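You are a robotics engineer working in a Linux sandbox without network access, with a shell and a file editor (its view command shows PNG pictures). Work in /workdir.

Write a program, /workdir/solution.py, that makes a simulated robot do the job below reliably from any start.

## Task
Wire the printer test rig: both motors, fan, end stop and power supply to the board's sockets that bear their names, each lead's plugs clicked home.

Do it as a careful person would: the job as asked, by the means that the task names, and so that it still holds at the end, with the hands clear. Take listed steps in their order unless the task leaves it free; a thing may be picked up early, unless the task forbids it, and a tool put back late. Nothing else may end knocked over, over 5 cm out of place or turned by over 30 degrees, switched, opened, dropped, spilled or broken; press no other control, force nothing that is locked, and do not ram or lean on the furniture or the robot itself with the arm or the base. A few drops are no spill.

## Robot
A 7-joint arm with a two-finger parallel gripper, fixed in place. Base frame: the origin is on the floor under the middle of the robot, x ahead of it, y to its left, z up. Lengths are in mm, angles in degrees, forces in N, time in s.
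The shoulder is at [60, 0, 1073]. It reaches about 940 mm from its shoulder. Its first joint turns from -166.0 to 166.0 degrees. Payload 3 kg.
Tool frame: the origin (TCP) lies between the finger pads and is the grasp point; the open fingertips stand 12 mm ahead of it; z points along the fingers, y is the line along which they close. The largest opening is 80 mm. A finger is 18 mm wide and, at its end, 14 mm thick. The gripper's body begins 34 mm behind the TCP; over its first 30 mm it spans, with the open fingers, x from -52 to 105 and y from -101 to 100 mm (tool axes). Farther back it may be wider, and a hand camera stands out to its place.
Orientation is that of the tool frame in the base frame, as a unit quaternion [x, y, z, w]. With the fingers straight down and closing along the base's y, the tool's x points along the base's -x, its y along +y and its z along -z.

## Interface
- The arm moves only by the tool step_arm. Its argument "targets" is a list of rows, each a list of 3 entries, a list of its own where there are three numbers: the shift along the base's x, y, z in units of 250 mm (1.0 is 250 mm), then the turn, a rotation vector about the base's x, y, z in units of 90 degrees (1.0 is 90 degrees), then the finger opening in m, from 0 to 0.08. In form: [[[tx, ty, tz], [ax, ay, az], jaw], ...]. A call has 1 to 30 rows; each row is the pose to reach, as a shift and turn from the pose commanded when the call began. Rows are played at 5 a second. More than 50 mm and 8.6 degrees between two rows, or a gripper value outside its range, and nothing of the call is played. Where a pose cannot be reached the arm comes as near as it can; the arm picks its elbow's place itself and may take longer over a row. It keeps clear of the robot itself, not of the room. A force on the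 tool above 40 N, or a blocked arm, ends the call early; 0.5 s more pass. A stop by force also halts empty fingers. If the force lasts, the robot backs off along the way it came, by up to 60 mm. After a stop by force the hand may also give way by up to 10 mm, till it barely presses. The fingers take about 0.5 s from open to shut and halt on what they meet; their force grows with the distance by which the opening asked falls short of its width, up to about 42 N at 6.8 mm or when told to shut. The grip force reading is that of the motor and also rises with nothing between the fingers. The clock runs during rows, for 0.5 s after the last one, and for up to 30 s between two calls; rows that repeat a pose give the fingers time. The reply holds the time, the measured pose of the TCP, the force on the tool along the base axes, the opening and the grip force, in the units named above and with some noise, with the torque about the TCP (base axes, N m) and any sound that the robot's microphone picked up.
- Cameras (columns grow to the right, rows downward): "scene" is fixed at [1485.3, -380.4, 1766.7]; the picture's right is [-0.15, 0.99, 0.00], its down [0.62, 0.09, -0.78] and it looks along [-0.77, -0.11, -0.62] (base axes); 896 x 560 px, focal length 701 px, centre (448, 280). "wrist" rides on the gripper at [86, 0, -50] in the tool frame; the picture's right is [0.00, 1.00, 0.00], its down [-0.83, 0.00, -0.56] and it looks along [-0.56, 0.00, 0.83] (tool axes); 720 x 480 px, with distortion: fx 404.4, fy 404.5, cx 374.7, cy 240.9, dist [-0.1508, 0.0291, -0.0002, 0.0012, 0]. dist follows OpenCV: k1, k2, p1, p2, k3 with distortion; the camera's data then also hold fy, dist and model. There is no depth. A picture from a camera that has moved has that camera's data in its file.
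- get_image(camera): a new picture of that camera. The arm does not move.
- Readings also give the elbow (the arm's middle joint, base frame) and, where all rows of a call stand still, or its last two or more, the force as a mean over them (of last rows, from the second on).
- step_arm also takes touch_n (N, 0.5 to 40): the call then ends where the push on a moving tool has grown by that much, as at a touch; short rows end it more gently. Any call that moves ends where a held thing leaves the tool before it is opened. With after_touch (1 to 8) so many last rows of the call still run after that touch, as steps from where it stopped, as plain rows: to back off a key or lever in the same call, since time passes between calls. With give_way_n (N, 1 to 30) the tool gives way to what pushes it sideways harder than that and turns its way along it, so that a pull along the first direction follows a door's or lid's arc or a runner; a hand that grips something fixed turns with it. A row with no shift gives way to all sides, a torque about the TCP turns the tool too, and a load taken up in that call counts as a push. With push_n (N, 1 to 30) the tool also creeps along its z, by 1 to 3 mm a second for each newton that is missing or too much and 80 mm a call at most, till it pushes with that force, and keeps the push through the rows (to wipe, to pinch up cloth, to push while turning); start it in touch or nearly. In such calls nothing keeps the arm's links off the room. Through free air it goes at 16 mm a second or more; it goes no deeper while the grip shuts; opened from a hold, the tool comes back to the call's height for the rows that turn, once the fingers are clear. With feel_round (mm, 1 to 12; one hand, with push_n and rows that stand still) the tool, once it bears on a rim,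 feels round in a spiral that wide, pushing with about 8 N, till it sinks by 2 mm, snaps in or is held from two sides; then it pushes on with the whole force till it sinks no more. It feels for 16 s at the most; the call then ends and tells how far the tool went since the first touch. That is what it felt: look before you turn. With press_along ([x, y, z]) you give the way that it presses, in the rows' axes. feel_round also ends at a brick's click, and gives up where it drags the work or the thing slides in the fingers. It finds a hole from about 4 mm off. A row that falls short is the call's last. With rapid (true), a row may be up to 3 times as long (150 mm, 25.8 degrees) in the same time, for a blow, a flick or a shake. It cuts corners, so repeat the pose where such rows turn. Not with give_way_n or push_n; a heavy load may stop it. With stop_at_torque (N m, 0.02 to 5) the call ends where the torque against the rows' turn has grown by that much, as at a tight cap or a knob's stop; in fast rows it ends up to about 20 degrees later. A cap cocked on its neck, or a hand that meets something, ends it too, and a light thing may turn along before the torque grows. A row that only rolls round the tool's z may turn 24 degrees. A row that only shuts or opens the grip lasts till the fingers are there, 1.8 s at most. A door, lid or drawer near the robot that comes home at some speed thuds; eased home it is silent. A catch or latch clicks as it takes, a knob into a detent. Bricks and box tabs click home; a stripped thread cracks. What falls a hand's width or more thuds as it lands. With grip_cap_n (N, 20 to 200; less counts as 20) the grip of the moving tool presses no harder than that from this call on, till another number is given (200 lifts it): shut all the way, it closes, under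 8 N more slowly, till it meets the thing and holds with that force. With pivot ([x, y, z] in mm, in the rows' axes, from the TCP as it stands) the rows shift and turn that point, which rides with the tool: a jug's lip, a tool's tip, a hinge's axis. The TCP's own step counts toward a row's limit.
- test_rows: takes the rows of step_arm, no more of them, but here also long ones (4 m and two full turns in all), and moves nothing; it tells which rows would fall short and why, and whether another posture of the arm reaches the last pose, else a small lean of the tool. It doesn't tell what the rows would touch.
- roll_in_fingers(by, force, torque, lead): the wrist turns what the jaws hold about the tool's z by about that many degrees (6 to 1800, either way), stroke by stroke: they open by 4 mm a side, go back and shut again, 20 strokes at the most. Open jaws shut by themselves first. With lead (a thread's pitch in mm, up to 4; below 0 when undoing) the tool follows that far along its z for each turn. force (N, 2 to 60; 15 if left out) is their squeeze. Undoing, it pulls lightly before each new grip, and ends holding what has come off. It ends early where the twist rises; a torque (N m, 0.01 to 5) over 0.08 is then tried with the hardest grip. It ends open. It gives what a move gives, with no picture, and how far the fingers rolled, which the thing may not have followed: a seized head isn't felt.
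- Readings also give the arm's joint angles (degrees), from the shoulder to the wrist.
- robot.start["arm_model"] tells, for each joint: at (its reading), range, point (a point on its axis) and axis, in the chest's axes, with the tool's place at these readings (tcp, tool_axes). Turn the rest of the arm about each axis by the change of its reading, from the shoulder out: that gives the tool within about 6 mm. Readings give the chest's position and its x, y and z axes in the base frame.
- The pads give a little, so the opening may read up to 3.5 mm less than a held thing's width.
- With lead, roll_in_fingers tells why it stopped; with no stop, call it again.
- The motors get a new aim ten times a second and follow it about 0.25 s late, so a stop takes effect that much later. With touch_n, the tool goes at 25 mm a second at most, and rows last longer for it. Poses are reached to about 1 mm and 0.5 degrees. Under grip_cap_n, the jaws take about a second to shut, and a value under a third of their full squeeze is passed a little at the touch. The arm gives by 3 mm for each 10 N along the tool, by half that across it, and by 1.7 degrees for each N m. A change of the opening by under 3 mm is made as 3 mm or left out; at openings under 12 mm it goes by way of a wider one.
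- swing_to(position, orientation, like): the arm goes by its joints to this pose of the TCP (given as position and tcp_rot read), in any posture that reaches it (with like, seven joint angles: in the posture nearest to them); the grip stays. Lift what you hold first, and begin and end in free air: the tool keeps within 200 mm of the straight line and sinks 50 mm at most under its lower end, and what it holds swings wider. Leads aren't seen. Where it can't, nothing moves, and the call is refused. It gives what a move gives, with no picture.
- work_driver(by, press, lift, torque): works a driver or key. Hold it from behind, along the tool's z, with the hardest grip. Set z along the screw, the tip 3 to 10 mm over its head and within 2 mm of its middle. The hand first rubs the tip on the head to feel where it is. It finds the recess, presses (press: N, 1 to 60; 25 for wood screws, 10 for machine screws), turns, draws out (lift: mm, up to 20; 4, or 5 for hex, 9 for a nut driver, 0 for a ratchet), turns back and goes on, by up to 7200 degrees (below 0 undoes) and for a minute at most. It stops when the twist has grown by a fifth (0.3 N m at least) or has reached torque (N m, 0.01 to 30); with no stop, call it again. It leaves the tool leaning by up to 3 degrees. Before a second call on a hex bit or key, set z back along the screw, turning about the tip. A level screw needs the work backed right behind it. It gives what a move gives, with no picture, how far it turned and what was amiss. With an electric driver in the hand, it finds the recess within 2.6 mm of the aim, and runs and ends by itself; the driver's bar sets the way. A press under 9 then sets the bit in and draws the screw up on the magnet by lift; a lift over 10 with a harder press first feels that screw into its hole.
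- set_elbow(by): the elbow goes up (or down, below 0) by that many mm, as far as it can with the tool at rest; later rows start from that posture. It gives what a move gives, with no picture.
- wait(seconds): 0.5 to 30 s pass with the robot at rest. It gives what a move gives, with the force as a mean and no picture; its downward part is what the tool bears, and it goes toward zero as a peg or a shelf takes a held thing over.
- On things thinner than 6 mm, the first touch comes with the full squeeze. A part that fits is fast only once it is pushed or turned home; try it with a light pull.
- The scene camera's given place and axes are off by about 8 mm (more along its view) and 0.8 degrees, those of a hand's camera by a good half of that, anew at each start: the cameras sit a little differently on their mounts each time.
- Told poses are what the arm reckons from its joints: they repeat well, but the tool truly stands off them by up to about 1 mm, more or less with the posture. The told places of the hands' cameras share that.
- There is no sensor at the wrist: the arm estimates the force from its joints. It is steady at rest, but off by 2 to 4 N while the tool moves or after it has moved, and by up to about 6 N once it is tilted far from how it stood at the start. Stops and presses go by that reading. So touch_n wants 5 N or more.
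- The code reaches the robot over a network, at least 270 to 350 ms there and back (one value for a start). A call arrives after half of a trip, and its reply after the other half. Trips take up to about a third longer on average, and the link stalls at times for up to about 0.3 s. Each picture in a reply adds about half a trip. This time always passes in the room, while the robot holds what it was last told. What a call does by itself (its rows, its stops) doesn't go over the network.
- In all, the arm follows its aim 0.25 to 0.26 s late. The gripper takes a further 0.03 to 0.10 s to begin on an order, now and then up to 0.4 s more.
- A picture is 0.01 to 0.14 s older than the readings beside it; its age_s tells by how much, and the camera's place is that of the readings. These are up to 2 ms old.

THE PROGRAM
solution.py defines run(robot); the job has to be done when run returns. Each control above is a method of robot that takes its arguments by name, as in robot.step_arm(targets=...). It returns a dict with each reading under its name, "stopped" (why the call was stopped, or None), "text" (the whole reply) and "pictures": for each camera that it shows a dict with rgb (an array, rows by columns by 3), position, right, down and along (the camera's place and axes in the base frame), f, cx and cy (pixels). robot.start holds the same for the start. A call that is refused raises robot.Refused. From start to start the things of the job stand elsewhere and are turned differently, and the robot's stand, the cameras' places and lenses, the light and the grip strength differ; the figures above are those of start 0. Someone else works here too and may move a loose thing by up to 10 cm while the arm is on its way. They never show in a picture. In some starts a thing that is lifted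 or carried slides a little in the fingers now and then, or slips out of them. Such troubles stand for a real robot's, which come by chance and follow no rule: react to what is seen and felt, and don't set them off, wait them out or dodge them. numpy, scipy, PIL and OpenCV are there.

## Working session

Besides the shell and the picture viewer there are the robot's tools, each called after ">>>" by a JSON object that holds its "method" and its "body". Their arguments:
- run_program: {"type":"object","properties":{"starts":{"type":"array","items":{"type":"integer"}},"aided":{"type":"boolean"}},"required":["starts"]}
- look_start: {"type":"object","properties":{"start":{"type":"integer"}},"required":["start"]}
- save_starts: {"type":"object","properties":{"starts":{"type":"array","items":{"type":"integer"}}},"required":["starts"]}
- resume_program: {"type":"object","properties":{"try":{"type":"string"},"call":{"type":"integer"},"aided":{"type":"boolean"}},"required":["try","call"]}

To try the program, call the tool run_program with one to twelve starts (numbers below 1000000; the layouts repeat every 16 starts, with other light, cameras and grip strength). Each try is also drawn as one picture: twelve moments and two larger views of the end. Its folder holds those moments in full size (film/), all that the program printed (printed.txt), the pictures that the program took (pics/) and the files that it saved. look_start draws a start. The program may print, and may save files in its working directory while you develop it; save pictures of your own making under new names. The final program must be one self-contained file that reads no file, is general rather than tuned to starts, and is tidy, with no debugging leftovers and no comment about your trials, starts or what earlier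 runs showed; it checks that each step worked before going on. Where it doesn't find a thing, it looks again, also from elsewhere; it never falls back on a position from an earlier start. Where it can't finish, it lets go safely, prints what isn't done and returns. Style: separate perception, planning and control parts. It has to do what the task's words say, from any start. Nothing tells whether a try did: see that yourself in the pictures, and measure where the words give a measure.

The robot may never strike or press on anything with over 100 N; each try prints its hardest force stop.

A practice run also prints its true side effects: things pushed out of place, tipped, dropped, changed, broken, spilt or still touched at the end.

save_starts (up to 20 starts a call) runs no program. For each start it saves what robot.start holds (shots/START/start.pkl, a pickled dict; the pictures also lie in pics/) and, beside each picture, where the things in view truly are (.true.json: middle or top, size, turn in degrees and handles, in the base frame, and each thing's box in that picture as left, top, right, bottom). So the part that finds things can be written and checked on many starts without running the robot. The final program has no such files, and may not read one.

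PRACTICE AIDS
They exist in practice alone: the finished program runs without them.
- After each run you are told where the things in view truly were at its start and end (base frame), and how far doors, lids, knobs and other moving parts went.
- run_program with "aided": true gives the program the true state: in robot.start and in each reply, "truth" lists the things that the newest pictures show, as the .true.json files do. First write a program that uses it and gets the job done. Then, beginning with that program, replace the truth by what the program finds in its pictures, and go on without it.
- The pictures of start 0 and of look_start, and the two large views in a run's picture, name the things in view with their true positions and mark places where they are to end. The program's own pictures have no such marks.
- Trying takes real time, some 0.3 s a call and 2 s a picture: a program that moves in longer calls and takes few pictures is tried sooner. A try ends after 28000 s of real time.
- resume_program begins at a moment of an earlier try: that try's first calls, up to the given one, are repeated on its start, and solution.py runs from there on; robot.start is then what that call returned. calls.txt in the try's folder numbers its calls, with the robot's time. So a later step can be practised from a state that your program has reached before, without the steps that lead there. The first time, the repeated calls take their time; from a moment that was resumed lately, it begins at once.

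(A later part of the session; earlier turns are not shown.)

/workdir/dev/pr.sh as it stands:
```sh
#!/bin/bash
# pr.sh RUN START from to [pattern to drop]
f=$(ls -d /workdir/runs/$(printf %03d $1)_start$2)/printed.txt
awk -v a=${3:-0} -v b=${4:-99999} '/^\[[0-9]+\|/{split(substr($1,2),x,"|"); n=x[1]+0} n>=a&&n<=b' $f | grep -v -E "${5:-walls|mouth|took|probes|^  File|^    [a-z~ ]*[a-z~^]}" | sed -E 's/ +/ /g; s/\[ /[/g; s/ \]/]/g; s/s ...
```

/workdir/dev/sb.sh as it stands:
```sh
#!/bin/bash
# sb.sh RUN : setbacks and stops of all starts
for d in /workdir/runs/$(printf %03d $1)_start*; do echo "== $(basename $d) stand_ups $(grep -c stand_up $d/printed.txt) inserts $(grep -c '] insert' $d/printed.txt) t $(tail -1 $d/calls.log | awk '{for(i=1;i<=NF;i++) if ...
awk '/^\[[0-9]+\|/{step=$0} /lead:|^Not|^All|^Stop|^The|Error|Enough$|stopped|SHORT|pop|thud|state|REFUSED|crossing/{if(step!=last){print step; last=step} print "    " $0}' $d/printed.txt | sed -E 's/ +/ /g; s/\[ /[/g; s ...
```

>>> {"method": "run_program", "body": {"starts": [54,61,64,50,51,55,56,58,60,49,62,57], "aided": true}}

```text
start 54: the program ran to its end; ended at 946 s after 493 calls; force stops 0; side effects: none; picture: runs/048_start54/film.png
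truly, at the start (base frame, mm): green motor lead middle [641.0, 248.0, 883.0]; green plug middle [568.0, 272.0, 885.0], turned -90.0 degrees; green plug middle [568.0, 224.0, 885.0], turned -90.0 degrees; red fan lead middle [795.0, 140.0, 882.0]; red plug middle [727.0, 163.0, 885.0], turned -86.0 degrees; red plug middle [731.0, 115.0, 885.0], turned -86.0 degrees; yellow power lead middle [789.0, -379.0, 883.0]; yellow plug middle [733.0, -326.0, 885.0], turned -115.0 degrees; yellow plug middle [712.0, -370.0, 885.0], turned -115.0 degrees; white switch lead middle [679.0, -442.0, 883.0]; white plug middle [604.0, -427.0, 885.0], turned -83.0 degrees; white plug middle [609.0, -475.0, 885.0], turned -83.0 degrees; blue motor lead middle [753.0, -484.0, 883.0]; blue plug middle [676.0, -488.0, 885.0], turned -68.0 degrees; blue plug middle [694.0, -533.0, 885.0], turned -69.0 degrees
truly, at the end (base frame, mm): green motor lead middle [676.0, -130.0, 952.0]; green plug middle [697.0, -143.0, 950.0], turned -90.0 degrees; green plug middle [613.0, -73.0, 915.0], turned -91.0 degrees; red fan lead middle [668.0, -159.0, 936.0]; red plug middle [676.0, -209.0, 914.0], turned -89.0 degrees; red plug middle [613.0, -105.0, 915.0], turned -91.0 degrees; yellow power lead middle [657.0, -15.0, 941.0]; yellow plug middle [614.0, -39.0, 915.0], turned -90.0 degrees; yellow plug middle [631.0, 28.0, 940.0], turned 90.0 degrees; white switch lead middle [636.0, -175.0, 940.0]; white plug middle [612.0, -138.0, 915.0], turned -90.0 degrees; white plug middle [612.0, -232.0, 914.0], turned 91.0 degrees; blue motor lead middle [669.0, -129.0, 963.0]; blue plug middle [613.0, -171.0, 915.0], turned -89.0 degrees; blue plug middle [695.0, -63.0, 950.0], turned -90.0 degrees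; glass wash jar middle [840.0, -80.0, 925.0], turned -90.0 degrees
truly, parts that move: frame corner screw turns from 0 (shut) to 1440 (open) degrees: 0 at the start, 0 to 0 on the way, 0 at the end
                                                                                                                                                                                                                                                                                                                                                                                                                                                                                                                                                                                                                                                                                                                                                                                                                                                                                                                                                                                                                                                                                                                                                                                                                                                                                                                                                                                                                                                                                                                                                                                                                                                                                                                                                                                                                                                                                                                                                                                                                                                                                                                                                                                                                                                                                     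                                                                                                                                                                                                                                                                                                             .

start 61: the program ran to its end; ended at 1356 s after 697 calls; force stops 0; side effects: none; picture: runs/048_start61/film.png
truly, at the start (base frame, mm): green motor lead middle [748.0, 412.0, 883.0]; green plug middle [671.0, 410.0, 885.0], turned -70.0 degrees; green plug middle [687.0, 365.0, 885.0], turned -70.0 degrees; red fan lead middle [776.0, 268.0, 883.0]; red plug middle [703.0, 293.0, 885.0], turned -91.0 degrees; red plug middle [703.0, 245.0, 885.0], turned -91.0 degrees; yellow power lead middle [635.0, -220.0, 883.0]; yellow plug middle [564.0, -192.0, 885.0], turned -94.0 degrees; yellow plug middle [561.0, -240.0, 885.0], turned -94.0 degrees; white switch lead middle [658.0, -323.0, 883.0]; white plug middle [604.0, -308.0, 885.0], turned -118.0 degrees; white plug middle [582.0, -351.0, 885.0], turned -118.0 degrees; blue motor lead middle [717.0, -401.0, 883.0]; blue plug middle [665.0, -345.0, 886.0], turned -119.0 degrees; blue plug middle [642.0, -387.0, 885.0], turned -119.0 degrees
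truly, at the end (base frame, mm): green motor lead middle [681.0, 37.0, 944.0]; green plug middle [697.0, 7.0, 950.0], turned -90.0 degrees; green plug middle [614.0, 78.0, 915.0], turned -90.0 degrees; red fan lead middle [662.0, -1.0, 947.0]; red plug middle [676.0, -59.0, 914.0], turned -90.0 degrees; red plug middle [613.0, 45.0, 915.0], turned -92.0 degrees; yellow power lead middle [659.0, 126.0, 954.0]; yellow plug middle [614.0, 111.0, 915.0], turned -90.0 degrees; yellow plug middle [633.0, 178.0, 940.0], turned 90.0 degrees; white switch lead middle [645.0, -15.0, 953.0]; white plug middle [612.0, 12.0, 915.0], turned -91.0 degrees; white plug middle [612.0, -83.0, 914.0], turned -90.0 degrees; blue motor lead middle [666.0, 29.0, 957.0]; blue plug middle [695.0, 87.0, 950.0], turned 90.0 degrees; blue plug middle [613.0, -20.0, 915.0], turned -90.0 degrees; glass wash jar middle [840.0, 70.0, 925.0], turned -90.0 degrees
truly, parts that move: frame corner screw turns from 0 (shut) to 1440 (open) degrees: 0 at the start, 0 to 0 on the way, 0 at the end
                                                                                                                                                                                                                                                                                                                                                                                                                                                                                                                                                                                                                                                                                                                                                                                                                                                                                                                                                                                                                                                                                                                                                                                                                                                                                                                                                                     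                                                                                                                                                                                                                                                                                                                                                                                                                                                                                                                                                                                                                                                                                                                                                                                                                                                                                                                                                                                                                                                                                                                                                                                                                             .

start 64: the program ran to its end; ended at 2181 s after 1124 calls; force stops 1, the hardest at 40 N; side effects: empty spool was pushed out of place; picture: runs/048_start64/film.png
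truly, at the start (base frame, mm): green motor lead middle [735.0, -179.0, 884.0]; green plug middle [744.0, -102.0, 885.0], turned -169.0 degrees; green plug middle [697.0, -113.0, 885.0], turned -169.0 degrees; red fan lead middle [728.0, -249.0, 883.0]; red plug middle [679.0, -190.0, 886.0], turned -121.0 degrees; red plug middle [655.0, -231.0, 885.0], turned -124.0 degrees; yellow power lead middle [422.0, -678.0, 883.0]; yellow plug middle [401.0, -604.0, 885.0], turned -146.0 degrees; yellow plug middle [361.0, -631.0, 885.0], turned -146.0 degrees; white switch lead middle [316.0, -638.0, 883.0]; white plug middle [259.0, -582.0, 885.0], turned -106.0 degrees; white plug middle [246.0, -628.0, 885.0], turned -106.0 degrees; blue motor lead middle [208.0, -751.0, 883.0]; blue plug middle [192.0, -676.0, 885.0], turned -150.0 degrees; blue plug middle [151.0, -700.0, 885.0], turned -150.0 degrees
truly, at the end (base frame, mm): green motor lead middle [508.0, -405.0, 962.0]; green plug middle [524.0, -343.0, 915.0], turned 45.0 degrees; red fan lead middle [471.0, -424.0, 940.0]; red plug middle [501.0, -367.0, 915.0], turned -134.0 degrees; red plug middle [472.0, -483.0, 914.0], turned 43.0 degrees; white switch lead middle [526.0, -325.0, 911.0]; blue motor lead middle [540.0, -395.0, 952.0]; blue plug middle [454.0, -413.0, 915.0], turned -135.0 degrees; sponge middle [894.0, -449.0, 896.0]; empty spool middle [842.0, -592.0, 904.0], turned -123.0 degrees; wire brush middle [834.0, -354.0, 900.0], turned -132.0 degrees; kitchen scale tare button middle [991.0, -492.0, 899.0], slid to -0.0 (shut 0.0, open 2.0); glue stick middle [969.0, -375.0, 928.0], turned -135.0 degrees; glass wash jar middle [679.0, -509.0, 925.0], turned -135.0 degrees; gold build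 plate middle [971.0, -638.0, 881.0], turned -121.0 degrees; kitchen scale middle [1091.0, -514.0, 889.0], turned -135.0 degrees
truly, parts that move: frame corner screw turns from 0 (shut) to 1440 (open) degrees: 0 at the start, 0 to 0 on the way, 0 at the end; spares case latch slides from 0 (shut) to 26 (open) mm: 0 at the start, 0 to 0 on the way, 0 at the end; kitchen scale tare button slides from 0 (shut) to 2 (open) mm: -0 at the start, -0 to -0 on the way, -0 at the end
                                                                                                                                                                                                                                                                                                                                                                                                                                                                                                                                                                                                                                                                                                                                                                                                                                                                                                                                                                                                                                                                                                                                                                                                                                                                                                                                                                                                                                                                                                                                                                                                                                                                                                                                                                                                                                                                                                                                                                                           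                                                                                                                                                                                                                                                                                                                                                                                                                                                                                                                                                                                                       .

start 50: the program ran to its end; ended at 925 s after 507 calls; force stops 0; side effects: none; picture: runs/048_start50/film.png
truly, at the start (base frame, mm): green motor lead middle [703.0, 289.0, 883.0]; green plug middle [645.0, 339.0, 885.0], turned -113.0 degrees; green plug middle [626.0, 295.0, 885.0], turned -113.0 degrees; red fan lead middle [780.0, 237.0, 883.0]; red plug middle [714.0, 276.0, 886.0], turned -103.0 degrees; red plug middle [704.0, 229.0, 885.0], turned -102.0 degrees; yellow power lead middle [755.0, -280.0, 884.0]; yellow plug middle [686.0, -241.0, 885.0], turned -104.0 degrees; yellow plug middle [681.0, -293.0, 886.0], turned -101.0 degrees; white switch lead middle [718.0, -339.0, 883.0]; white plug middle [641.0, -335.0, 885.0], turned -76.0 degrees; white plug middle [653.0, -381.0, 885.0], turned -76.0 degrees; blue motor lead middle [729.0, -425.0, 883.0]; blue plug middle [652.0, -421.0, 885.0], turned -75.0 degrees; blue plug middle [665.0, -467.0, 885.0], turned -75.0 degrees; glass wash jar middle [840.0, 20.0, 925.0], turned -90.0 degrees
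truly, at the end (base frame, mm): green motor lead middle [676.0, -3.0, 957.0]; green plug middle [613.0, 28.0, 915.0], turned -89.0 degrees; green plug middle [697.0, -43.0, 950.0], turned 90.0 degrees; red fan lead middle [664.0, -61.0, 924.0]; red plug middle [675.0, -109.0, 914.0], turned -90.0 degrees; red plug middle [614.0, -4.0, 915.0], turned -92.0 degrees; yellow power lead middle [657.0, 78.0, 962.0]; yellow plug middle [613.0, 61.0, 915.0], turned -90.0 degrees; yellow plug middle [632.0, 128.0, 940.0], turned 91.0 degrees; white switch lead middle [649.0, -90.0, 955.0]; white plug middle [613.0, -38.0, 915.0], turned -89.0 degrees; white plug middle [612.0, -133.0, 914.0], turned -89.0 degrees; blue motor lead middle [669.0, -30.0, 965.0]; blue plug middle [613.0, -71.0, 915.0], turned -89.0 degrees; blue plug middle [697.0, 37.0, 950.0], turned -90.0 degrees; glass wash jar middle [840.0, 20.0, 925.0], turned -90.0 degrees
truly, parts that move: frame corner screw turns from 0 (shut) to 1440 (open) degrees: 0 at the start, 0 to 0 on the way, 0 at the end
                                                                                                                                                                                                                                                                                                                                                                                                                                                                                                                                                                                                                                                                                                                                                                                                                                                                                                                                                                                                                                                                                                                                                                                                                                                                                                                                                                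                                                                                                                                                                                                                                                                                                                                                                                                                                                                                                                                                                                                                                                                                                                                                                                                                                                                                                                                                                                                                                                                                                                                                                                                                                  .

start 51: the program ran to its end; ended at 996 s after 528 calls; force stops 0; side effects: none; picture: runs/048_start51/film.png
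truly, at the start (base frame, mm): green motor lead middle [831.0, 220.0, 883.0]; green plug middle [758.0, 245.0, 885.0], turned -91.0 degrees; green plug middle [757.0, 197.0, 885.0], turned -91.0 degrees; red fan lead middle [721.0, 156.0, 883.0]; red plug middle [646.0, 174.0, 885.0], turned -85.0 degrees; red plug middle [650.0, 126.0, 885.0], turned -85.0 degrees; yellow power lead middle [747.0, -349.0, 883.0]; yellow plug middle [675.0, -318.0, 885.0], turned -97.0 degrees; yellow plug middle [673.0, -366.0, 885.0], turned -96.0 degrees; white switch lead middle [805.0, -394.0, 884.0]; white plug middle [728.0, -386.0, 886.0], turned -78.0 degrees; white plug middle [738.0, -434.0, 885.0], turned -76.0 degrees; blue motor lead middle [689.0, -555.0, 883.0]; blue plug middle [616.0, -533.0, 885.0], turned -89.0 degrees; blue plug middle [617.0, -581.0, 885.0], turned -89.0 degrees
truly, at the end (base frame, mm): green motor lead middle [727.0, -104.0, 957.0]; green plug middle [663.0, -72.0, 915.0], turned -91.0 degrees; green plug middle [746.0, -143.0, 950.0], turned 91.0 degrees; red fan lead middle [717.0, -143.0, 947.0]; red plug middle [727.0, -209.0, 914.0], turned -89.0 degrees; red plug middle [663.0, -105.0, 915.0], turned -91.0 degrees; yellow power lead middle [695.0, -13.0, 936.0]; yellow plug middle [662.0, -38.0, 916.0], turned -91.0 degrees; yellow plug middle [681.0, 28.0, 940.0], turned 90.0 degrees; white switch lead middle [692.0, -194.0, 975.0]; white plug middle [663.0, -138.0, 915.0], turned -90.0 degrees; white plug middle [663.0, -233.0, 914.0], turned -90.0 degrees; blue motor lead middle [718.0, -130.0, 968.0]; blue plug middle [663.0, -171.0, 915.0], turned -90.0 degrees; blue plug middle [747.0, -63.0, 950.0], turned -90.0 degrees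; glass wash jar middle [890.0, -80.0, 925.0], turned -90.0 degrees
truly, parts that move: frame corner screw turns from 0 (shut) to 1440 (open) degrees: 0 at the start, 0 to 0 on the way, 0 at the end
                                                                                                                                                                                                                                                                                                                                                                                                                                                                                                                                                                                                                                                                                                                                                                                                                                                                                                                                                                                                                                                                                                                                                                                                                                                                                                                                                                                                                                                                                                                                                                                                                                                                                                                                                                                                                                                                                                                                                                                                                                                                                                                                                                                                                                                                                     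                                                                                                                                                                                                                                                                                                             .

start 55: the program ran to its end; ended at 888 s after 478 calls; force stops 0; side effects: none; picture: runs/048_start55/film.png
truly, at the start (base frame, mm): green motor lead middle [779.0, 258.0, 883.0]; green plug middle [723.0, 311.0, 885.0], turned -116.0 degrees; green plug middle [702.0, 268.0, 885.0], turned -116.0 degrees; red fan lead middle [654.0, 221.0, 883.0]; red plug middle [583.0, 251.0, 885.0], turned -95.0 degrees; red plug middle [580.0, 203.0, 885.0], turned -95.0 degrees; yellow power lead middle [749.0, -300.0, 883.0]; yellow plug middle [673.0, -292.0, 885.0], turned -78.0 degrees; yellow plug middle [683.0, -339.0, 885.0], turned -78.0 degrees; white switch lead middle [660.0, -448.0, 883.0]; white plug middle [597.0, -405.0, 885.0], turned -108.0 degrees; white plug middle [584.0, -450.0, 885.0], turned -105.0 degrees; blue motor lead middle [686.0, -512.0, 883.0]; blue plug middle [612.0, -509.0, 885.0], turned -74.0 degrees; blue plug middle [619.0, -548.0, 885.0], turned -78.0 degrees
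truly, at the end (base frame, mm): green motor lead middle [686.0, -70.0, 951.0]; green plug middle [696.0, -93.0, 950.0], turned -90.0 degrees; green plug middle [614.0, -23.0, 915.0], turned -90.0 degrees; red fan lead middle [671.0, -93.0, 945.0]; red plug middle [677.0, -159.0, 914.0], turned -89.0 degrees; red plug middle [614.0, -55.0, 915.0], turned -90.0 degrees; yellow power lead middle [657.0, 35.0, 938.0]; yellow plug middle [614.0, 11.0, 915.0], turned -90.0 degrees; yellow plug middle [633.0, 78.0, 940.0], turned 90.0 degrees; white switch lead middle [643.0, -125.0, 948.0]; white plug middle [614.0, -88.0, 915.0], turned -90.0 degrees; white plug middle [612.0, -182.0, 914.0], turned 90.0 degrees; blue motor lead middle [665.0, -79.0, 964.0]; blue plug middle [614.0, -120.0, 915.0], turned -89.0 degrees; blue plug middle [695.0, -13.0, 950.0], turned -90.0 degrees; glass wash jar middle [840.0, -30.0, 925.0], turned -90.0 degrees
truly, parts that move: frame corner screw turns from 0 (shut) to 1440 (open) degrees: 0 at the start, 0 to 0 on the way, 0 at the end
                                                                                                                                                                                                                                                                                                                                                                                                                                                                                                                                                                                                                                                                                                                                                                                                                                                                                                                                                                                                                                                                                                                                                                                                                                                                                                                                                          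                                                                                                                                                                                                                                                                                                                                                                                                                                                                                                                                                                                                                                                                                                                                                                                                                                                                                                                                                                                                                                                                                                                                                                                                                                        .

start 56: the program ran to its end; ended at 1084 s after 559 calls; force stops 0; side effects: none; picture: runs/048_start56/film.png
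truly, at the start (base frame, mm): green motor lead middle [737.0, 262.0, 883.0]; green plug middle [664.0, 238.0, 885.0], turned -54.0 degrees; green plug middle [692.0, 199.0, 885.0], turned -54.0 degrees; red fan lead middle [653.0, 131.0, 883.0]; red plug middle [587.0, 169.0, 885.0], turned -102.0 degrees; red plug middle [577.0, 123.0, 885.0], turned -102.0 degrees; yellow power lead middle [637.0, -337.0, 883.0]; yellow plug middle [562.0, -318.0, 885.0], turned -87.0 degrees; yellow plug middle [565.0, -366.0, 885.0], turned -87.0 degrees; white switch lead middle [591.0, -422.0, 883.0]; white plug middle [515.0, -415.0, 885.0], turned -77.0 degrees; white plug middle [526.0, -462.0, 885.0], turned -77.0 degrees; blue motor lead middle [639.0, -550.0, 883.0]; blue plug middle [571.0, -515.0, 885.0], turned -99.0 degrees; blue plug middle [563.0, -563.0, 885.0], turned -99.0 degrees
truly, at the end (base frame, mm): green motor lead middle [614.0, -96.0, 961.0]; green plug middle [563.0, -72.0, 915.0], turned 90.0 degrees; green plug middle [646.0, -143.0, 950.0], turned -90.0 degrees; red fan lead middle [616.0, -141.0, 948.0]; red plug middle [625.0, -209.0, 914.0], turned -89.0 degrees; red plug middle [563.0, -104.0, 915.0], turned -91.0 degrees; yellow power lead middle [604.0, -17.0, 938.0]; yellow plug middle [562.0, -39.0, 915.0], turned -90.0 degrees; yellow plug middle [583.0, 28.0, 940.0], turned 90.0 degrees; white switch lead middle [597.0, -198.0, 950.0]; white plug middle [563.0, -138.0, 915.0], turned -90.0 degrees; white plug middle [560.0, -233.0, 914.0], turned -90.0 degrees; blue motor lead middle [616.0, -130.0, 968.0]; blue plug middle [563.0, -171.0, 915.0], turned -89.0 degrees; blue plug middle [645.0, -63.0, 950.0], turned -90.0 degrees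; glass wash jar middle [790.0, -80.0, 925.0], turned -90.0 degrees
truly, parts that move: frame corner screw turns from 0 (shut) to 1440 (open) degrees: 0 at the start, 0 to 0 on the way, 0 at the end
                                                                                                                                                                                                                                                                                                                                                                                                                                                                                                                                                                                                                                                                                                                                                                                                                                                                                                                                                                                                                                                                                                                                                                                                                                                                                                                                                                                                                                                                                                                                                                                                                                                                                                                                                                                                                                                                                                                                                                                                                                                                                                                                                                                                                                                                                     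                                                                                                                                                                                                                                                                                                             .

start 58: the program ran to its end; ended at 941 s after 500 calls; force stops 0; side effects: none; picture: runs/048_start58/film.png
truly, at the start (base frame, mm): green motor lead middle [788.0, 383.0, 883.0]; green plug middle [728.0, 431.0, 885.0], turned -111.0 degrees; green plug middle [711.0, 386.0, 885.0], turned -111.0 degrees; red fan lead middle [684.0, 356.0, 883.0]; red plug middle [613.0, 390.0, 885.0], turned -91.0 degrees; red plug middle [612.0, 342.0, 885.0], turned -91.0 degrees; yellow power lead middle [838.0, -139.0, 883.0]; yellow plug middle [763.0, -118.0, 885.0], turned -86.0 degrees; yellow plug middle [767.0, -166.0, 885.0], turned -86.0 degrees; white switch lead middle [734.0, -274.0, 883.0]; white plug middle [683.0, -212.0, 885.0], turned -125.0 degrees; white plug middle [662.0, -255.0, 885.0], turned -124.0 degrees; blue motor lead middle [801.0, -321.0, 883.0]; blue plug middle [726.0, -330.0, 886.0], turned -65.0 degrees; blue plug middle [744.0, -375.0, 885.0], turned -62.0 degrees
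truly, at the end (base frame, mm): green motor lead middle [734.0, 86.0, 944.0]; green plug middle [747.0, 57.0, 950.0], turned -90.0 degrees; green plug middle [663.0, 127.0, 915.0], turned -91.0 degrees; red fan lead middle [706.0, 55.0, 949.0]; red plug middle [664.0, 95.0, 915.0], turned 90.0 degrees; red plug middle [726.0, -9.0, 914.0], turned -91.0 degrees; yellow power lead middle [711.0, 185.0, 942.0]; yellow plug middle [664.0, 161.0, 915.0], turned -90.0 degrees; yellow plug middle [683.0, 228.0, 940.0], turned 90.0 degrees; white switch lead middle [693.0, 5.0, 971.0]; white plug middle [663.0, 62.0, 915.0], turned -90.0 degrees; white plug middle [662.0, -33.0, 914.0], turned -90.0 degrees; blue motor lead middle [717.0, 71.0, 966.0]; blue plug middle [663.0, 29.0, 915.0], turned -90.0 degrees; blue plug middle [746.0, 137.0, 950.0], turned -90.0 degrees; glass wash jar middle [890.0, 120.0, 925.0], turned -90.0 degrees
truly, parts that move: frame corner screw turns from 0 (shut) to 1440 (open) degrees: 0 at the start, 0 to 0 on the way, 0 at the end
                                                                                                                                                                                                                                                                                                                                                                                                                                                                                                                                                                                                                                                                                                                                                                                                                                                                                                                                                                                                                                                                                                                                                                                                                                                                                                                                                                     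                                                                                                                                                                                                                                                                                                                                                                                                                                                                                                                                                                                                                                                                                                                                                                                                                                                                                                                                                                                                                                                                                                                                                                                                                             .

start 60: the program ran to its end; ended at 992 s after 534 calls; force stops 0; side effects: none; picture: runs/048_start60/film.png
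truly, at the start (base frame, mm): green motor lead middle [592.0, 453.0, 883.0]; green plug middle [517.0, 468.0, 885.0], turned -84.0 degrees; green plug middle [522.0, 421.0, 885.0], turned -84.0 degrees; red fan lead middle [670.0, 309.0, 883.0]; red plug middle [616.0, 364.0, 885.0], turned -118.0 degrees; red plug middle [594.0, 321.0, 885.0], turned -118.0 degrees; yellow power lead middle [607.0, -143.0, 883.0]; yellow plug middle [540.0, -106.0, 885.0], turned -101.0 degrees; yellow plug middle [531.0, -153.0, 885.0], turned -101.0 degrees; white switch lead middle [748.0, -223.0, 883.0]; white plug middle [672.0, -210.0, 885.0], turned -82.0 degrees; white plug middle [679.0, -257.0, 885.0], turned -82.0 degrees; blue motor lead middle [750.0, -308.0, 883.0]; blue plug middle [674.0, -300.0, 885.0], turned -78.0 degrees; blue plug middle [684.0, -347.0, 885.0], turned -78.0 degrees
truly, at the end (base frame, mm): green motor lead middle [630.0, 87.0, 944.0]; green plug middle [646.0, 57.0, 950.0], turned -90.0 degrees; green plug middle [563.0, 128.0, 915.0], turned -90.0 degrees; red fan lead middle [623.0, 56.0, 967.0]; red plug middle [626.0, -9.0, 914.0], turned 90.0 degrees; red plug middle [564.0, 96.0, 915.0], turned -91.0 degrees; yellow power lead middle [611.0, 182.0, 947.0]; yellow plug middle [564.0, 161.0, 915.0], turned -90.0 degrees; yellow plug middle [583.0, 228.0, 940.0], turned 90.0 degrees; white switch lead middle [586.0, 23.0, 938.0]; white plug middle [565.0, 62.0, 916.0], turned -90.0 degrees; white plug middle [562.0, -34.0, 914.0], turned 90.0 degrees; blue motor lead middle [619.0, 71.0, 969.0]; blue plug middle [564.0, 29.0, 915.0], turned -90.0 degrees; blue plug middle [645.0, 136.0, 950.0], turned -90.0 degrees; glass wash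 jar middle [790.0, 120.0, 925.0], turned -90.0 degrees
truly, parts that move: frame corner screw turns from 0 (shut) to 1440 (open) degrees: 0 at the start, 0 to 0 on the way, 0 at the end
                                                                                                                                                                                                                                                                                                                                                                                                                                                                                                                                                                                                                                                                                                                                                                                                                                                                                                                                                                                                                                                                                                                                                                                                                                                                                                                                                                                                                                                                                                                                                                                                                                                                                                                                                                                                                                                                                                                                                                                                                                                                                                                                                                                                                                                                                                 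                                                                                                                                                                                                                                                                                                 .

start 49: the program ran to its end; ended at 1458 s after 761 calls; force stops 1, the hardest at 40 N; side effects: none; picture: runs/048_start49/film.png
truly, at the start (base frame, mm): green motor lead middle [880.0, 287.0, 883.0]; green plug middle [817.0, 331.0, 885.0], turned -108.0 degrees; green plug middle [803.0, 286.0, 885.0], turned -108.0 degrees; red fan lead middle [808.0, 249.0, 883.0]; red plug middle [737.0, 283.0, 885.0], turned -93.0 degrees; red plug middle [734.0, 235.0, 885.0], turned -93.0 degrees; yellow power lead middle [745.0, -272.0, 883.0]; yellow plug middle [690.0, -255.0, 885.0], turned -116.0 degrees; yellow plug middle [669.0, -298.0, 885.0], turned -116.0 degrees; white switch lead middle [845.0, -304.0, 883.0]; white plug middle [769.0, -289.0, 885.0], turned -84.0 degrees; white plug middle [775.0, -337.0, 885.0], turned -84.0 degrees; blue motor lead middle [745.0, -406.0, 883.0]; blue plug middle [669.0, -415.0, 885.0], turned -65.0 degrees; blue plug middle [689.0, -459.0, 885.0], turned -65.0 degrees
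truly, at the end (base frame, mm): green motor lead middle [779.0, -13.0, 946.0]; green plug middle [796.0, -43.0, 950.0], turned -90.0 degrees; green plug middle [713.0, 27.0, 915.0], turned -90.0 degrees; red fan lead middle [745.0, -58.0, 930.0]; red plug middle [714.0, -5.0, 915.0], turned -91.0 degrees; red plug middle [776.0, -109.0, 914.0], turned 88.0 degrees; yellow power lead middle [751.0, 71.0, 965.0]; yellow plug middle [712.0, 61.0, 915.0], turned -90.0 degrees; yellow plug middle [734.0, 128.0, 940.0], turned 90.0 degrees; white switch lead middle [728.0, -87.0, 983.0]; white plug middle [714.0, -38.0, 915.0], turned -90.0 degrees; white plug middle [712.0, -132.0, 914.0], turned -90.0 degrees; blue motor lead middle [766.0, -30.0, 966.0]; blue plug middle [713.0, -71.0, 915.0], turned -89.0 degrees; blue plug middle [796.0, 37.0, 950.0], turned -90.0 degrees; glass wash jar middle [940.0, 20.0, 925.0], turned -90.0 degrees
truly, parts that move: frame corner screw turns from 0 (shut) to 1440 (open) degrees: 0 at the start, 0 to 0 on the way, 0 at the end
                                                                                                                                                                                                                                                                                                                                                                                                                                                                                                                                                                                                                                                                                                                                                                                                                                                                                                                                                                                                                                                                                                                                                                                                                                                                                                                                                               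                                                                                                                                                                                                                                                                                                                                                                                                                                                                                                                                                                                                                                                                                                                                                                                                                                                                                                                                                                                                                                                                                                                                                                                                                                   .

start 62: the program ran to its end; ended at 908 s after 483 calls; force stops 0; side effects: none; picture: runs/048_start62/film.png
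truly, at the start (base frame, mm): green motor lead middle [780.0, 416.0, 883.0]; green plug middle [710.0, 448.0, 885.0], turned -96.0 degrees; green plug middle [705.0, 400.0, 885.0], turned -96.0 degrees; red fan lead middle [815.0, 330.0, 883.0]; red plug middle [743.0, 357.0, 885.0], turned -92.0 degrees; red plug middle [742.0, 309.0, 885.0], turned -92.0 degrees; yellow power lead middle [750.0, -186.0, 883.0]; yellow plug middle [680.0, -153.0, 885.0], turned -97.0 degrees; yellow plug middle [674.0, -201.0, 885.0], turned -97.0 degrees; white switch lead middle [885.0, -230.0, 883.0]; white plug middle [814.0, -205.0, 885.0], turned -90.0 degrees; white plug middle [810.0, -252.0, 885.0], turned -92.0 degrees; blue motor lead middle [770.0, -316.0, 883.0]; blue plug middle [697.0, -339.0, 885.0], turned -54.0 degrees; blue plug middle [725.0, -378.0, 885.0], turned -54.0 degrees
truly, at the end (base frame, mm): green motor lead middle [784.0, 87.0, 944.0]; green plug middle [797.0, 57.0, 950.0], turned -90.0 degrees; green plug middle [713.0, 128.0, 915.0], turned -90.0 degrees; red fan lead middle [770.0, 57.0, 945.0]; red plug middle [777.0, -9.0, 914.0], turned -89.0 degrees; red plug middle [714.0, 95.0, 915.0], turned -91.0 degrees; yellow power lead middle [759.0, 179.0, 947.0]; yellow plug middle [712.0, 161.0, 915.0], turned -90.0 degrees; yellow plug middle [734.0, 228.0, 940.0], turned 90.0 degrees; white switch lead middle [738.0, 26.0, 946.0]; white plug middle [713.0, 62.0, 915.0], turned -90.0 degrees; white plug middle [712.0, -32.0, 914.0], turned 90.0 degrees; blue motor lead middle [769.0, 71.0, 966.0]; blue plug middle [713.0, 29.0, 915.0], turned -89.0 degrees; blue plug middle [797.0, 137.0, 950.0], turned -90.0 degrees; glass wash jar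 middle [940.0, 120.0, 925.0], turned -90.0 degrees
truly, parts that move: frame corner screw turns from 0 (shut) to 1440 (open) degrees: 0 at the start, 0 to 0 on the way, 0 at the end
                                                                                                                                                                                                                                                                                                                                                                                                                                                                                                                                                                                                                                                                                                                                                                                                                                                                                                                                                                                                                                                                                                                                                                                                                                                                                                                                                                                                                                                                                                                                                                                                                                                                                                                                                                                                                                                                                                                                                                                                                                                                                                                                                                                                                                                                                                     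                                                                                                                                                                                                                                                                                             .

start 57: the program ran to its end; ended at 869 s after 465 calls; force stops 0; side effects: none; picture: runs/048_start57/film.png
truly, at the start (base frame, mm): green motor lead middle [709.0, 219.0, 883.0]; green plug middle [633.0, 229.0, 885.0], turned -80.0 degrees; green plug middle [642.0, 182.0, 885.0], turned -80.0 degrees; red fan lead middle [626.0, 108.0, 883.0]; red plug middle [570.0, 160.0, 885.0], turned -115.0 degrees; red plug middle [550.0, 116.0, 885.0], turned -115.0 degrees; yellow power lead middle [602.0, -334.0, 883.0]; yellow plug middle [526.0, -332.0, 885.0], turned -74.0 degrees; yellow plug middle [539.0, -378.0, 885.0], turned -74.0 degrees; white switch lead middle [696.0, -405.0, 883.0]; white plug middle [620.0, -392.0, 885.0], turned -82.0 degrees; white plug middle [627.0, -440.0, 885.0], turned -82.0 degrees; blue motor lead middle [725.0, -536.0, 883.0]; blue plug middle [659.0, -498.0, 885.0], turned -102.0 degrees; blue plug middle [649.0, -545.0, 885.0], turned -102.0 degrees; wire brush middle [790.0, 140.0, 900.0], turned -87.0 degrees
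truly, at the end (base frame, mm): green motor lead middle [632.0, -111.0, 946.0]; green plug middle [645.0, -143.0, 950.0], turned -90.0 degrees; green plug middle [564.0, -72.0, 915.0], turned -91.0 degrees; red fan lead middle [617.0, -144.0, 947.0]; red plug middle [627.0, -209.0, 914.0], turned -89.0 degrees; red plug middle [563.0, -104.0, 915.0], turned -92.0 degrees; yellow power lead middle [613.0, -19.0, 950.0]; yellow plug middle [564.0, -39.0, 915.0], turned -90.0 degrees; yellow plug middle [584.0, 28.0, 940.0], turned 90.0 degrees; white switch lead middle [591.0, -194.0, 973.0]; white plug middle [563.0, -138.0, 915.0], turned -90.0 degrees; white plug middle [561.0, -233.0, 915.0], turned -90.0 degrees; blue motor lead middle [614.0, -129.0, 968.0]; blue plug middle [563.0, -170.0, 915.0], turned -89.0 degrees; blue plug middle [645.0, -63.0, 950.0], turned -90.0 degrees; glass wash jar middle [790.0, -80.0, 925.0], turned -90.0 degrees
truly, parts that move: frame corner screw turns from 0 (shut) to 1440 (open) degrees: 0 at the start, 0 to 0 on the way, 0 at the end
                                                                                                                                                                                                                                                                                                                                                                                                                                                                                                                                                                                                                                                                                                                                                                                                                                                                                                                                                                                                                                                                                                                                                                                                                                                                                                                                                 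                                                                                                                                                                                                                                                                                                                                                                                                                                                                                                                                                                                                                                                                                                                                                                                                                                                                                                                                                                                                                                                                                                                                                                                                                                                 .
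```

```bash
cd /workdir; dev/sb.sh 48 70 | grep -v "check white\|All ten"
```

```text
== 048_start49 stand_ups 15 inserts 15 t 1457.4
[25|45] stand_up green board Y MOTOR
 [26] [95.1 113.7 305.6] F [-1.3 2. 0.5] w 15.2 23.0 thud
[106|204] pick red board FAN
 [116] [71.7 190.3 26.1] F [0.6 0.5 -2.1] w 30.0 0.0 STOP5 the force on the tool cha
 fan lead: something is in the way of the fingers
[120|235] pick red board FAN
 fan lead: no plug can be gripped where it lies
[202|397] pick red FAN
 fan lead: no plug can be gripped where it lies
[210|420] unplug red board FAN
 [215] [-3.9 -1.5 68.] F [0.9 0.5 2.3] w 15.5 22.6 pop
[248|493] stand_up red board FAN
 [249] [70.3 -225.6 126.] F [-0.7 2.6 0.6] w 0.0 18.0 STOP3 the held thing left the t
 fan lead: STOP3 the held thing left the t
[253|502] pick red board FAN
 [263] [40.1 -254.1 24.7] F [-0.7 0.7 2.8] w 34.0 0.0 STOP5 the force on the tool cha
 fan lead: something is in the way of the fingers
[267|524] pick red board FAN
 [277] [40.8 -256.5 26.9] F [-0. 2.4 2.1] w 32.9 0.0 STOP5 the force on the tool cha
 fan lead: something is in the way of the fingers
[281|545] unplug red FAN
 [286] [58.1 -104.4 66.] F [1.2 0. 1.6] w 15.2 23.5 pop
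[329|645] stand_up red FAN
 [331] [36.2 54.7 141.6] F [0.1 0.2 0.1] w 0.0 18.1 STOP7 the held thing left the t
 fan lead: STOP7 the held thing left the t
[335|657] pick red FAN
 fan lead: no plug can be gripped where it lies
[345|682] unplug red board FAN
 [350] [-4.2 -0.3 66.4] F [-0.7 1.5 1.3] w 15.5 22.8 pop
[396|777] insert red board FAN
 fan lead: the plug can not go in as it is held
[453|878] stand_up yellow board POWER
 [455] [0.7 -99.3 37.2] F [-1.3 1.2 1.9] w 15.2 23.2 STOP4 the force on the tool pas
[493|963] pick yellow POWER SUPPLY
 power lead: no plug can be gripped where it lies
[503|984] unplug yellow board POWER
 [508] [-4.6 64.8 67.3] F [-1. -0. 1.3] w 15.5 22.9 pop
== 048_start50 stand_ups 15 inserts 10 t 924.3
[10|14] pick green board Y MOTOR
 crossing 124 [135.5 277.6 2.5]
== 048_start51 stand_ups 15 inserts 10 t 995.7
[270|502] pick yellow POWER SUPPLY
 power lead: the fingers did not close squarely on the plug
== 048_start54 stand_ups 11 inserts 11 t 944.9
[454|882] stand_up white END STOP
 [457] [-1.4 -102.1 34.] F [-0.4 -0.4 2.1] w 10.1 30.7 STOP4 the force on the tool cha
== 048_start55 stand_ups 11 inserts 10 t 887.7
== 048_start56 stand_ups 13 inserts 12 t 1083.5
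[57|107] pick green Y MOTOR
 Y motor lead: no loose plug was found
[87|161] unplug green board Y MOTOR
 [92] [-4. 33.3 66.8] F [-1.2 0.4 -0.9] w 15.4 29.6 pop
== 048_start57 stand_ups 10 inserts 10 t 868.4
[70|129] stand_up green Y MOTOR
 [74] [82.9 -14. 71.1] F [-2.1 0.2 1.3] w 15.0 29.1 STOP4 the force on the tool cha
== 048_start58 stand_ups 10 inserts 11 t 939.9
[149|275] pick red FAN
 fan lead: no plug can be gripped where it lies
[157|298] unplug red board FAN
 [162] [-3.4 0.2 67.4] F [-0.1 -0.5 -2.8] w 15.3 29.8 pop
== 048_start60 stand_ups 15 inserts 11 t 991.2
== 048_start61 stand_ups 13 inserts 15 t 1355.7
[100|186] pick red board FAN
 fan lead: the plug is not in the hand
[172|319] stand_up red FAN
 [176] [63.6 -77.6 36.5] F [0. 0. 1.2] w 0.0 22.6 STOP4 the held thing left the t
 fan lead: the plug is not in the hand
[187|348] pick red FAN
 fan lead: no plug can be gripped where it lies
[195|368] unplug red board FAN
 [200] [-3.8 -0.2 66.6] F [0.2 -1.1 0.4] w 15.4 29.3 pop
[222|426] pick red board FAN
 fan lead: no plug can be gripped where it lies
[232|441] unplug red FAN
 [237] [60. -103.8 66.1] F [-0.9 0.5 0.1] w 15.3 28.9 pop
[257|493] pick red FAN
 fan lead: no plug can be gripped where it lies
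[279|543] unplug red board FAN
 [284] [-3.3 0. 67.4] F [0.3 -0.2 0.2] w 15.3 28.5 pop
[306|601] pick red board FAN
 fan lead: no plug can be gripped where it lies
[318|621] unplug red FAN
 [323] [59.4 -104.2 66.4] F [0.6 -1.6 -0.2] w 15.4 28.6 pop
 state Y MOTOR hidden
== 048_start62 stand_ups 10 inserts 11 t 907.0
[255|484] insert yellow POWER SUPPLY
 [257] [-7.8 123. 162.6] F [0.2 1. 0.2] w 0.0 24.9 STOP9 the held thing left the t
 power lead: STOP9 the held thing left the t
== 048_start64 stand_ups 13 inserts 20 t 2180.3
[10|15] pick green board Y MOTOR
 crossing 170 [52.3 259.7 2.5]
 crossing 83 [39.4 262.7 2.5]
[115|212] stand_up red board FAN
 fan lead: the plug can not go in as it is held
[197|373] stand_up red FAN
 [199] [63. -89.2 66.4] F [1.2 -0.9 1.1] w 10.1 34.2 pop
[263|503] shed red 
 [264] [8.9 -320.2 80.2] F [0.5 -0.9 0.8] w 30.1 0.0 pop, thud, thud
 state Y MOTOR empty
 Y motor lead: it has come out of Y MOTOR
 state board Y MOTOR empty
 Y motor lead: it has come out of board Y MOTOR
[288|552] pick yellow board POWER
 power lead: the fingers did not close squarely on the plug
[523|984] insert white board END STOP
 [538] [-6. -33.3 43.2] F [-2.5 -1.6 3.8] w 15.4 34.2 STOP3 the force on the tool pas
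[543|1019] pick white END STOP
 end stop lead: the plug is not in the hand
[607|1130] pick green board Y MOTOR
 Y motor lead: no plug can be gripped where it lies
[615|1146] pinch_cord green 
 Y motor lead: the cord can not be pinched where it lies
[644|1193] stand_up green board Y MOTOR
 [645] [83.1 -15.5 94.6] F [1. -2.4 0.6] w 15.2 34.5 pop, pop
[696|1298] shed green 
 state END STOP empty
 end stop lead: it has come out of END STOP
 state board END STOP empty
 [715] [-7.4 -33.2 57.] F [-0.4 -0.6 2.4] w 19.8 0.0 STOP6 the force on the tool cha
 [717] [-7.3 -32. 57.1] F [0.1 -1.5 2.8] w 19.8 0.0 STOP5 the force on the tool cha
 end stop lead: it has come out of board END STOP
[725|1352] pick green Y MOTOR
 Y motor lead: the plug has moved
[737|1388] pick green Y MOTOR
 Y motor lead: no plug can be gripped where it lies
[747|1411] unplug green board Y MOTOR
 [752] [-4.1 33.1 67.4] F [1.3 -0.8 -0.2] w 15.4 33.9 pop
[772|1460] pick green Y MOTOR
 Y motor lead: no loose plug was found
[800|1500] unplug green board Y MOTOR
 [805] [-4. 32.9 66.7] F [0.7 -1.1 0.2] w 15.4 33.9 pop
[825|1551] pick green board Y MOTOR
 Y motor lead: no plug can be gripped where it lies
[835|1567] unplug green Y MOTOR
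 [840] [79. -37.7 102.] F [1.7 -1.8 -1.2] w 15.2 33.7 pop
[859|1616] pick green Y MOTOR
 Y motor lead: the plug has moved
[871|1636] pick green Y MOTOR
 Y motor lead: no loose plug was found
[899|1679] unplug green board Y MOTOR
 [904] [-4.1 32.7 66.4] F [1.1 -0.5 0.] w 15.4 34.1 pop
[924|1731] pick green board Y MOTOR
 [936] [63.8 -151.7 52.] F [0.1 -1.3 -0.9] w 0.0 26.3 STOP2 the held thing left the t
 Y motor lead: STOP2 the held thing left the t
[984|1836] pick white board END STOP
 end stop lead: no plug can be gripped where it lies
[1030|1922] pinch_cord white 
 [1043] [337. 153. 134.6] F [1.2 -0.2 -0.7] w 14.3 0.2 SHORT 
 end stop lead: a pose is out of reach
[1047|1981] pick white board END STOP
 [1048] [320. 137.6 236.8] F [1.2 -1.1 -0.9] w 45.3 0.0 SHORT 
 end stop lead: a pose is out of reach
[1050|1987] pick white board END STOP
 [1051] [318.2 137.3 236.4] F [1.7 -1.4 -1.9] w 80.1 0.0 SHORT 
 end stop lead: a pose is out of reach
[1053|1991] pick white board END STOP
 [1054] [315.1 136.1 234.7] F [1.1 -2. -0.1] w 80.1 0.0 SHORT 
 end stop lead: a pose is out of reach
[1056|1995] pinch_cord white 
```

View /workdir/runs/048_start64/film.png

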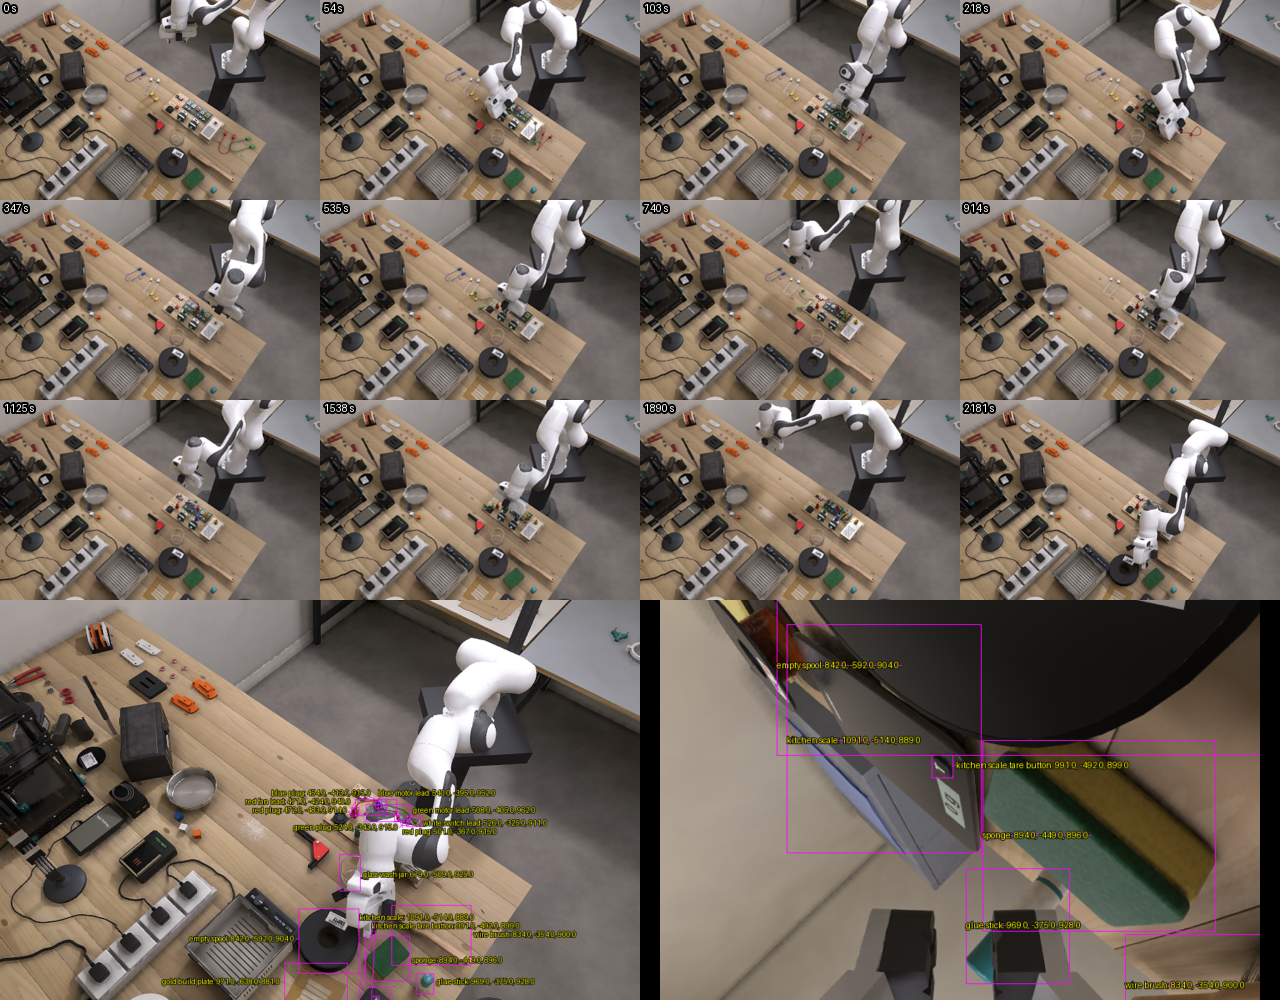

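```bash
cd /workdir; dev/pr.sh 48 64 0 290 "mouth|probes|took|push"
```

```text
[0|0] find_rig green 
 rig [501.3 -365.8 880.7] -45.18 mount [2.3 5.3 17.3] [-0.14, 0.06, 0.24] [0.9700000286102295, 1.0099999904632568, 1.0199999809265
[10|15] pick green board Y MOTOR
 #7 plug [-14.7 358.3 5.3] dir 146 dip -1 roll 1 sc 0.95 err [1. 0.5 0.7] 1
 #7 plug [-40.7 317.7 5.7] dir 146 dip -1 roll 4 sc 0.95 err [0.3 1. 1.1] 1
 grasp [-34.2 -0. 0.] [-12.2 356.6 13.] open 28 w 16.0 cost 1.8 others 538
 crossing 170 [52.3 259.7 2.5]
 grasp [-33.8 -0. 0.] [-38.2 316.1 13.] open 29 w 16.0 cost 1.9 others 326
 crossing 83 [39.4 262.7 2.5]
 #9 held [2.6 6.8] 91 sc 0.56 w 15 exp [2.9 7.6] 90 true [1.9 7.5] [91, 89]
[24|42] stand_up green board Y MOTOR
 wall ([83.0, -28.0, 60.0], 42, 5.1, 20)
 #10 hanging [11. 8.4 0.]
 swing 0/6/8/34 0/8/13/34 0/11/16/34 1/12/19/21 4/12/18/22 10/8/13/19 14/6/10/20 18/4/7/19 20/4/7/19
 #11 held [-5.6 10.5] 26 sc 0.62@26 0.30@91 w 15 exp [-3.2 8.] 15 true [-5.1 10.2] [25, 17]
 #12 hanging [19.1 -15.3 0.]
[43|84] insert green board Y MOTOR
 #13 held [-5.3 10.7] 29 sc 0.81 w 15 exp [-5.6 10.5] 26 true [-5.7 11.4] [29, 23]
[58|108] pick green Y MOTOR
 #16 plug [105.4 119.7 46.9] dir 95 dip -2 roll 7 sc 0.93 err [-0.8 -0.2 1.4] 178
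 grasp [-85.1 -0. 0.] [105.7 116.7 54.] open 30 w 16.0 cost 2.2 others 199
 #18 held [2. 5.9] 91 sc 0.62 w 15 exp [2.7 6.8] 90 true [1.6 7.1] [89, 91]
[71|129] stand_up green Y MOTOR
 wall ([83.0, -28.0, 60.0], 42, 4.1, 18)
 swing 1/5/8/34 1/8/12/34 1/11/16/34 1/13/19/22 3/14/20/21 9/9/15/20 12/9/13/19 17/6/8/20 18/5/8/19
 #19 held [-4.2 9.8] 27 sc 0.70@27 0.30@91 w 15 exp [-2.9 6.5] 19 true [-3.6 10.] [22, 28]
[86|155] insert green Y MOTOR
 #20 held [-4.4 10.] 27 sc 0.42@27 0.55@27 0.50@27 0.30@90 w 15 exp [-4.2 9.8] 27 true [-4.4 11.2] [26, 28]
[102|189] pick red board FAN
 #23 plug [22. 196.1 7.5] dir -164 dip -1 roll 90 sc 0.93 err [0.3 0.6 -0.1] 26
 #23 plug [16.1 238.1 10.8] dir 170 dip 16 roll 90 sc 0.93 err [-0.1 0.4 1.1] 85
 grasp [15.7 -0. -8.] [24.4 198.5 18.8] open 26 w 11.0 cost 23.0 others 255
 grasp [-9.9 -0. 0.] [18.9 237.6 19.] open 23 w 11.0 cost 21.5 others 593
 #25 held [3. 9.6] 92 sc 0.65 w 10 exp [2.9 10.9] 91 true [2.6 10.6] [90, 90]
[115|212] stand_up red board FAN
 wall ([56.0, 164.0, 41.0], 42, 6.0, 20)
 swing 2/4/6/34 2/8/13/34 2/11/18/35 7/8/14/19 11/6/9/19 15/4/7/20 18/4/6/19 20/4/5/20
 #26 held [-6.8 12.4] 23 sc 0.57@23 0.47@102 w 10 exp [-5.6 9.6] 15 true [-5.8 12.] [21, 21]
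fan lead: the plug can not go in as it is held
[128|234] put_down red 
 #27 hanging [0. 0. 0.]
[138|258] pick red board FAN
 #30 plug [24.8 264. 8.5] dir -150 dip 3 roll 80 sc 0.93 err [2.2 1.4 -0.1] 161
 #30 plug [83.8 324.7 5.2] dir 31 dip -2 roll 1 sc 0.91 err [-0.2 0.5 0.6] 2
 grasp [29.8 -20. 8.] [31.2 266. 18.4] open 18 w 11.0 cost 24.1 others 472
 grasp [-149. -0. 0.] [81.2 323.2 13.] open 28 w 16.0 cost 1.9 others 206
 #32 held [3.7 6.3] 92 sc 0.65 w 15 exp [3.6 7.3] 90 true [3.1 7.9] [91, 89]
[152|283] stand_up red board FAN
 wall ([56.0, 164.0, 41.0], 42, 5.9, 20)
 swing 2/4/8/34 2/7/13/34 2/10/18/34 6/9/16/19 10/7/12/20 13/5/9/20 16/4/7/19 19/3/6/19 20/3/6/19
 #33 held [-4.1 9.1] 26 sc 0.79@26 0.51@51 w 15 exp [-2.2 8.] 15 true [-2.9 8.7] [25, 17]
 #34 hanging [0. 0. 0.]
[168|318] insert red board FAN
 #35 held [-4.1 9.1] 26 sc 0.79 w 15 exp [-4.1 9.1] 26 true [-4.6 10.] [27, 25]
[183|343] pick red FAN
 #38 plug [20.9 -2.3 35.6] dir -24 dip 36 roll 44 sc 0.72 err [-1.9 2.6 2.7] 104
 grasp [175.5 -0. 16.] [18.9 0.4 43.4] open 30 w 11.0 cost 10.3 others 158
 #40 held [3.2 13.6] 44 sc 0.41 w 10 exp [3. 8.4] 49 true [3.2 15.2] [-18, 10]
[197|373] stand_up red FAN
 wall ([63.0, -94.0, 24.0], 34, 6.0, 7)
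 [199] [63. -89.2 66.4] F [1.2 -0.9 1.1] w 10.1 34.2 pop
 swing 1/6/8/34 3/7/11/34 5/7/11/35 6/8/13/34 6/8/12/34 7/8/12/34
 #41 held [-1.2 14.9] 23 sc 0.65@23 0.62@29 w 10 exp [-0.7 14.1] 19 true [-0.3 14.6] [25, 25]
[208|392] insert red FAN
 #42 held [-0.2 14.4] 29 sc 0.51 w 10 exp [-1.2 14.9] 23 true [-0.1 14.5] [23, 23]
 #43 held [-2.7 14.5] 27 sc 0.52 w 10 exp [-0.2 14.4] 29 true [-2.2 14.] [41, 41]
[227|430] insert red FAN
 #44 held [-2.9 14.7] 26 sc 0.57 w 10 exp [-2.7 14.5] 27 true [-2.5 13.6] [26, 27]
 #45 held [-3.6 11.9] 0 sc 0.52 w 10 exp [-2.9 14.7] 26 true [-3.6 11.7] [38, 38]
[247|472] insert red FAN
 #46 held [-4.1 12.2] 0 sc 0.65 w 10 exp [-3.6 11.9] 0 true [-2.9 13.2] [0, 0]
[263|503] check red 
[263|503] shed red 
 [264] [8.9 -320.2 80.2] F [0.5 -0.9 0.8] w 30.1 0.0 pop, thud, thud
 state Y MOTOR empty
Y motor lead: it has come out of Y MOTOR
 state board Y MOTOR empty
Y motor lead: it has come out of board Y MOTOR
[288|552] pick yellow board POWER
 #52 none; truth [array([98.7, -240.6, 4.6]), array([89.7, -286.5, 4.6])]
 #55 plug [88.3 -286.6 8.4] dir 171 dip -6 roll 72 sc 0.80 err [-1.4 -0.1 3.8] 7
 grasp [-19.2 -10. -8.] [93.5 -286.3 18.4] open 28 w 11.0 cost 13.1 others 1400
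power lead: the fingers did not close squarely on the plug
```

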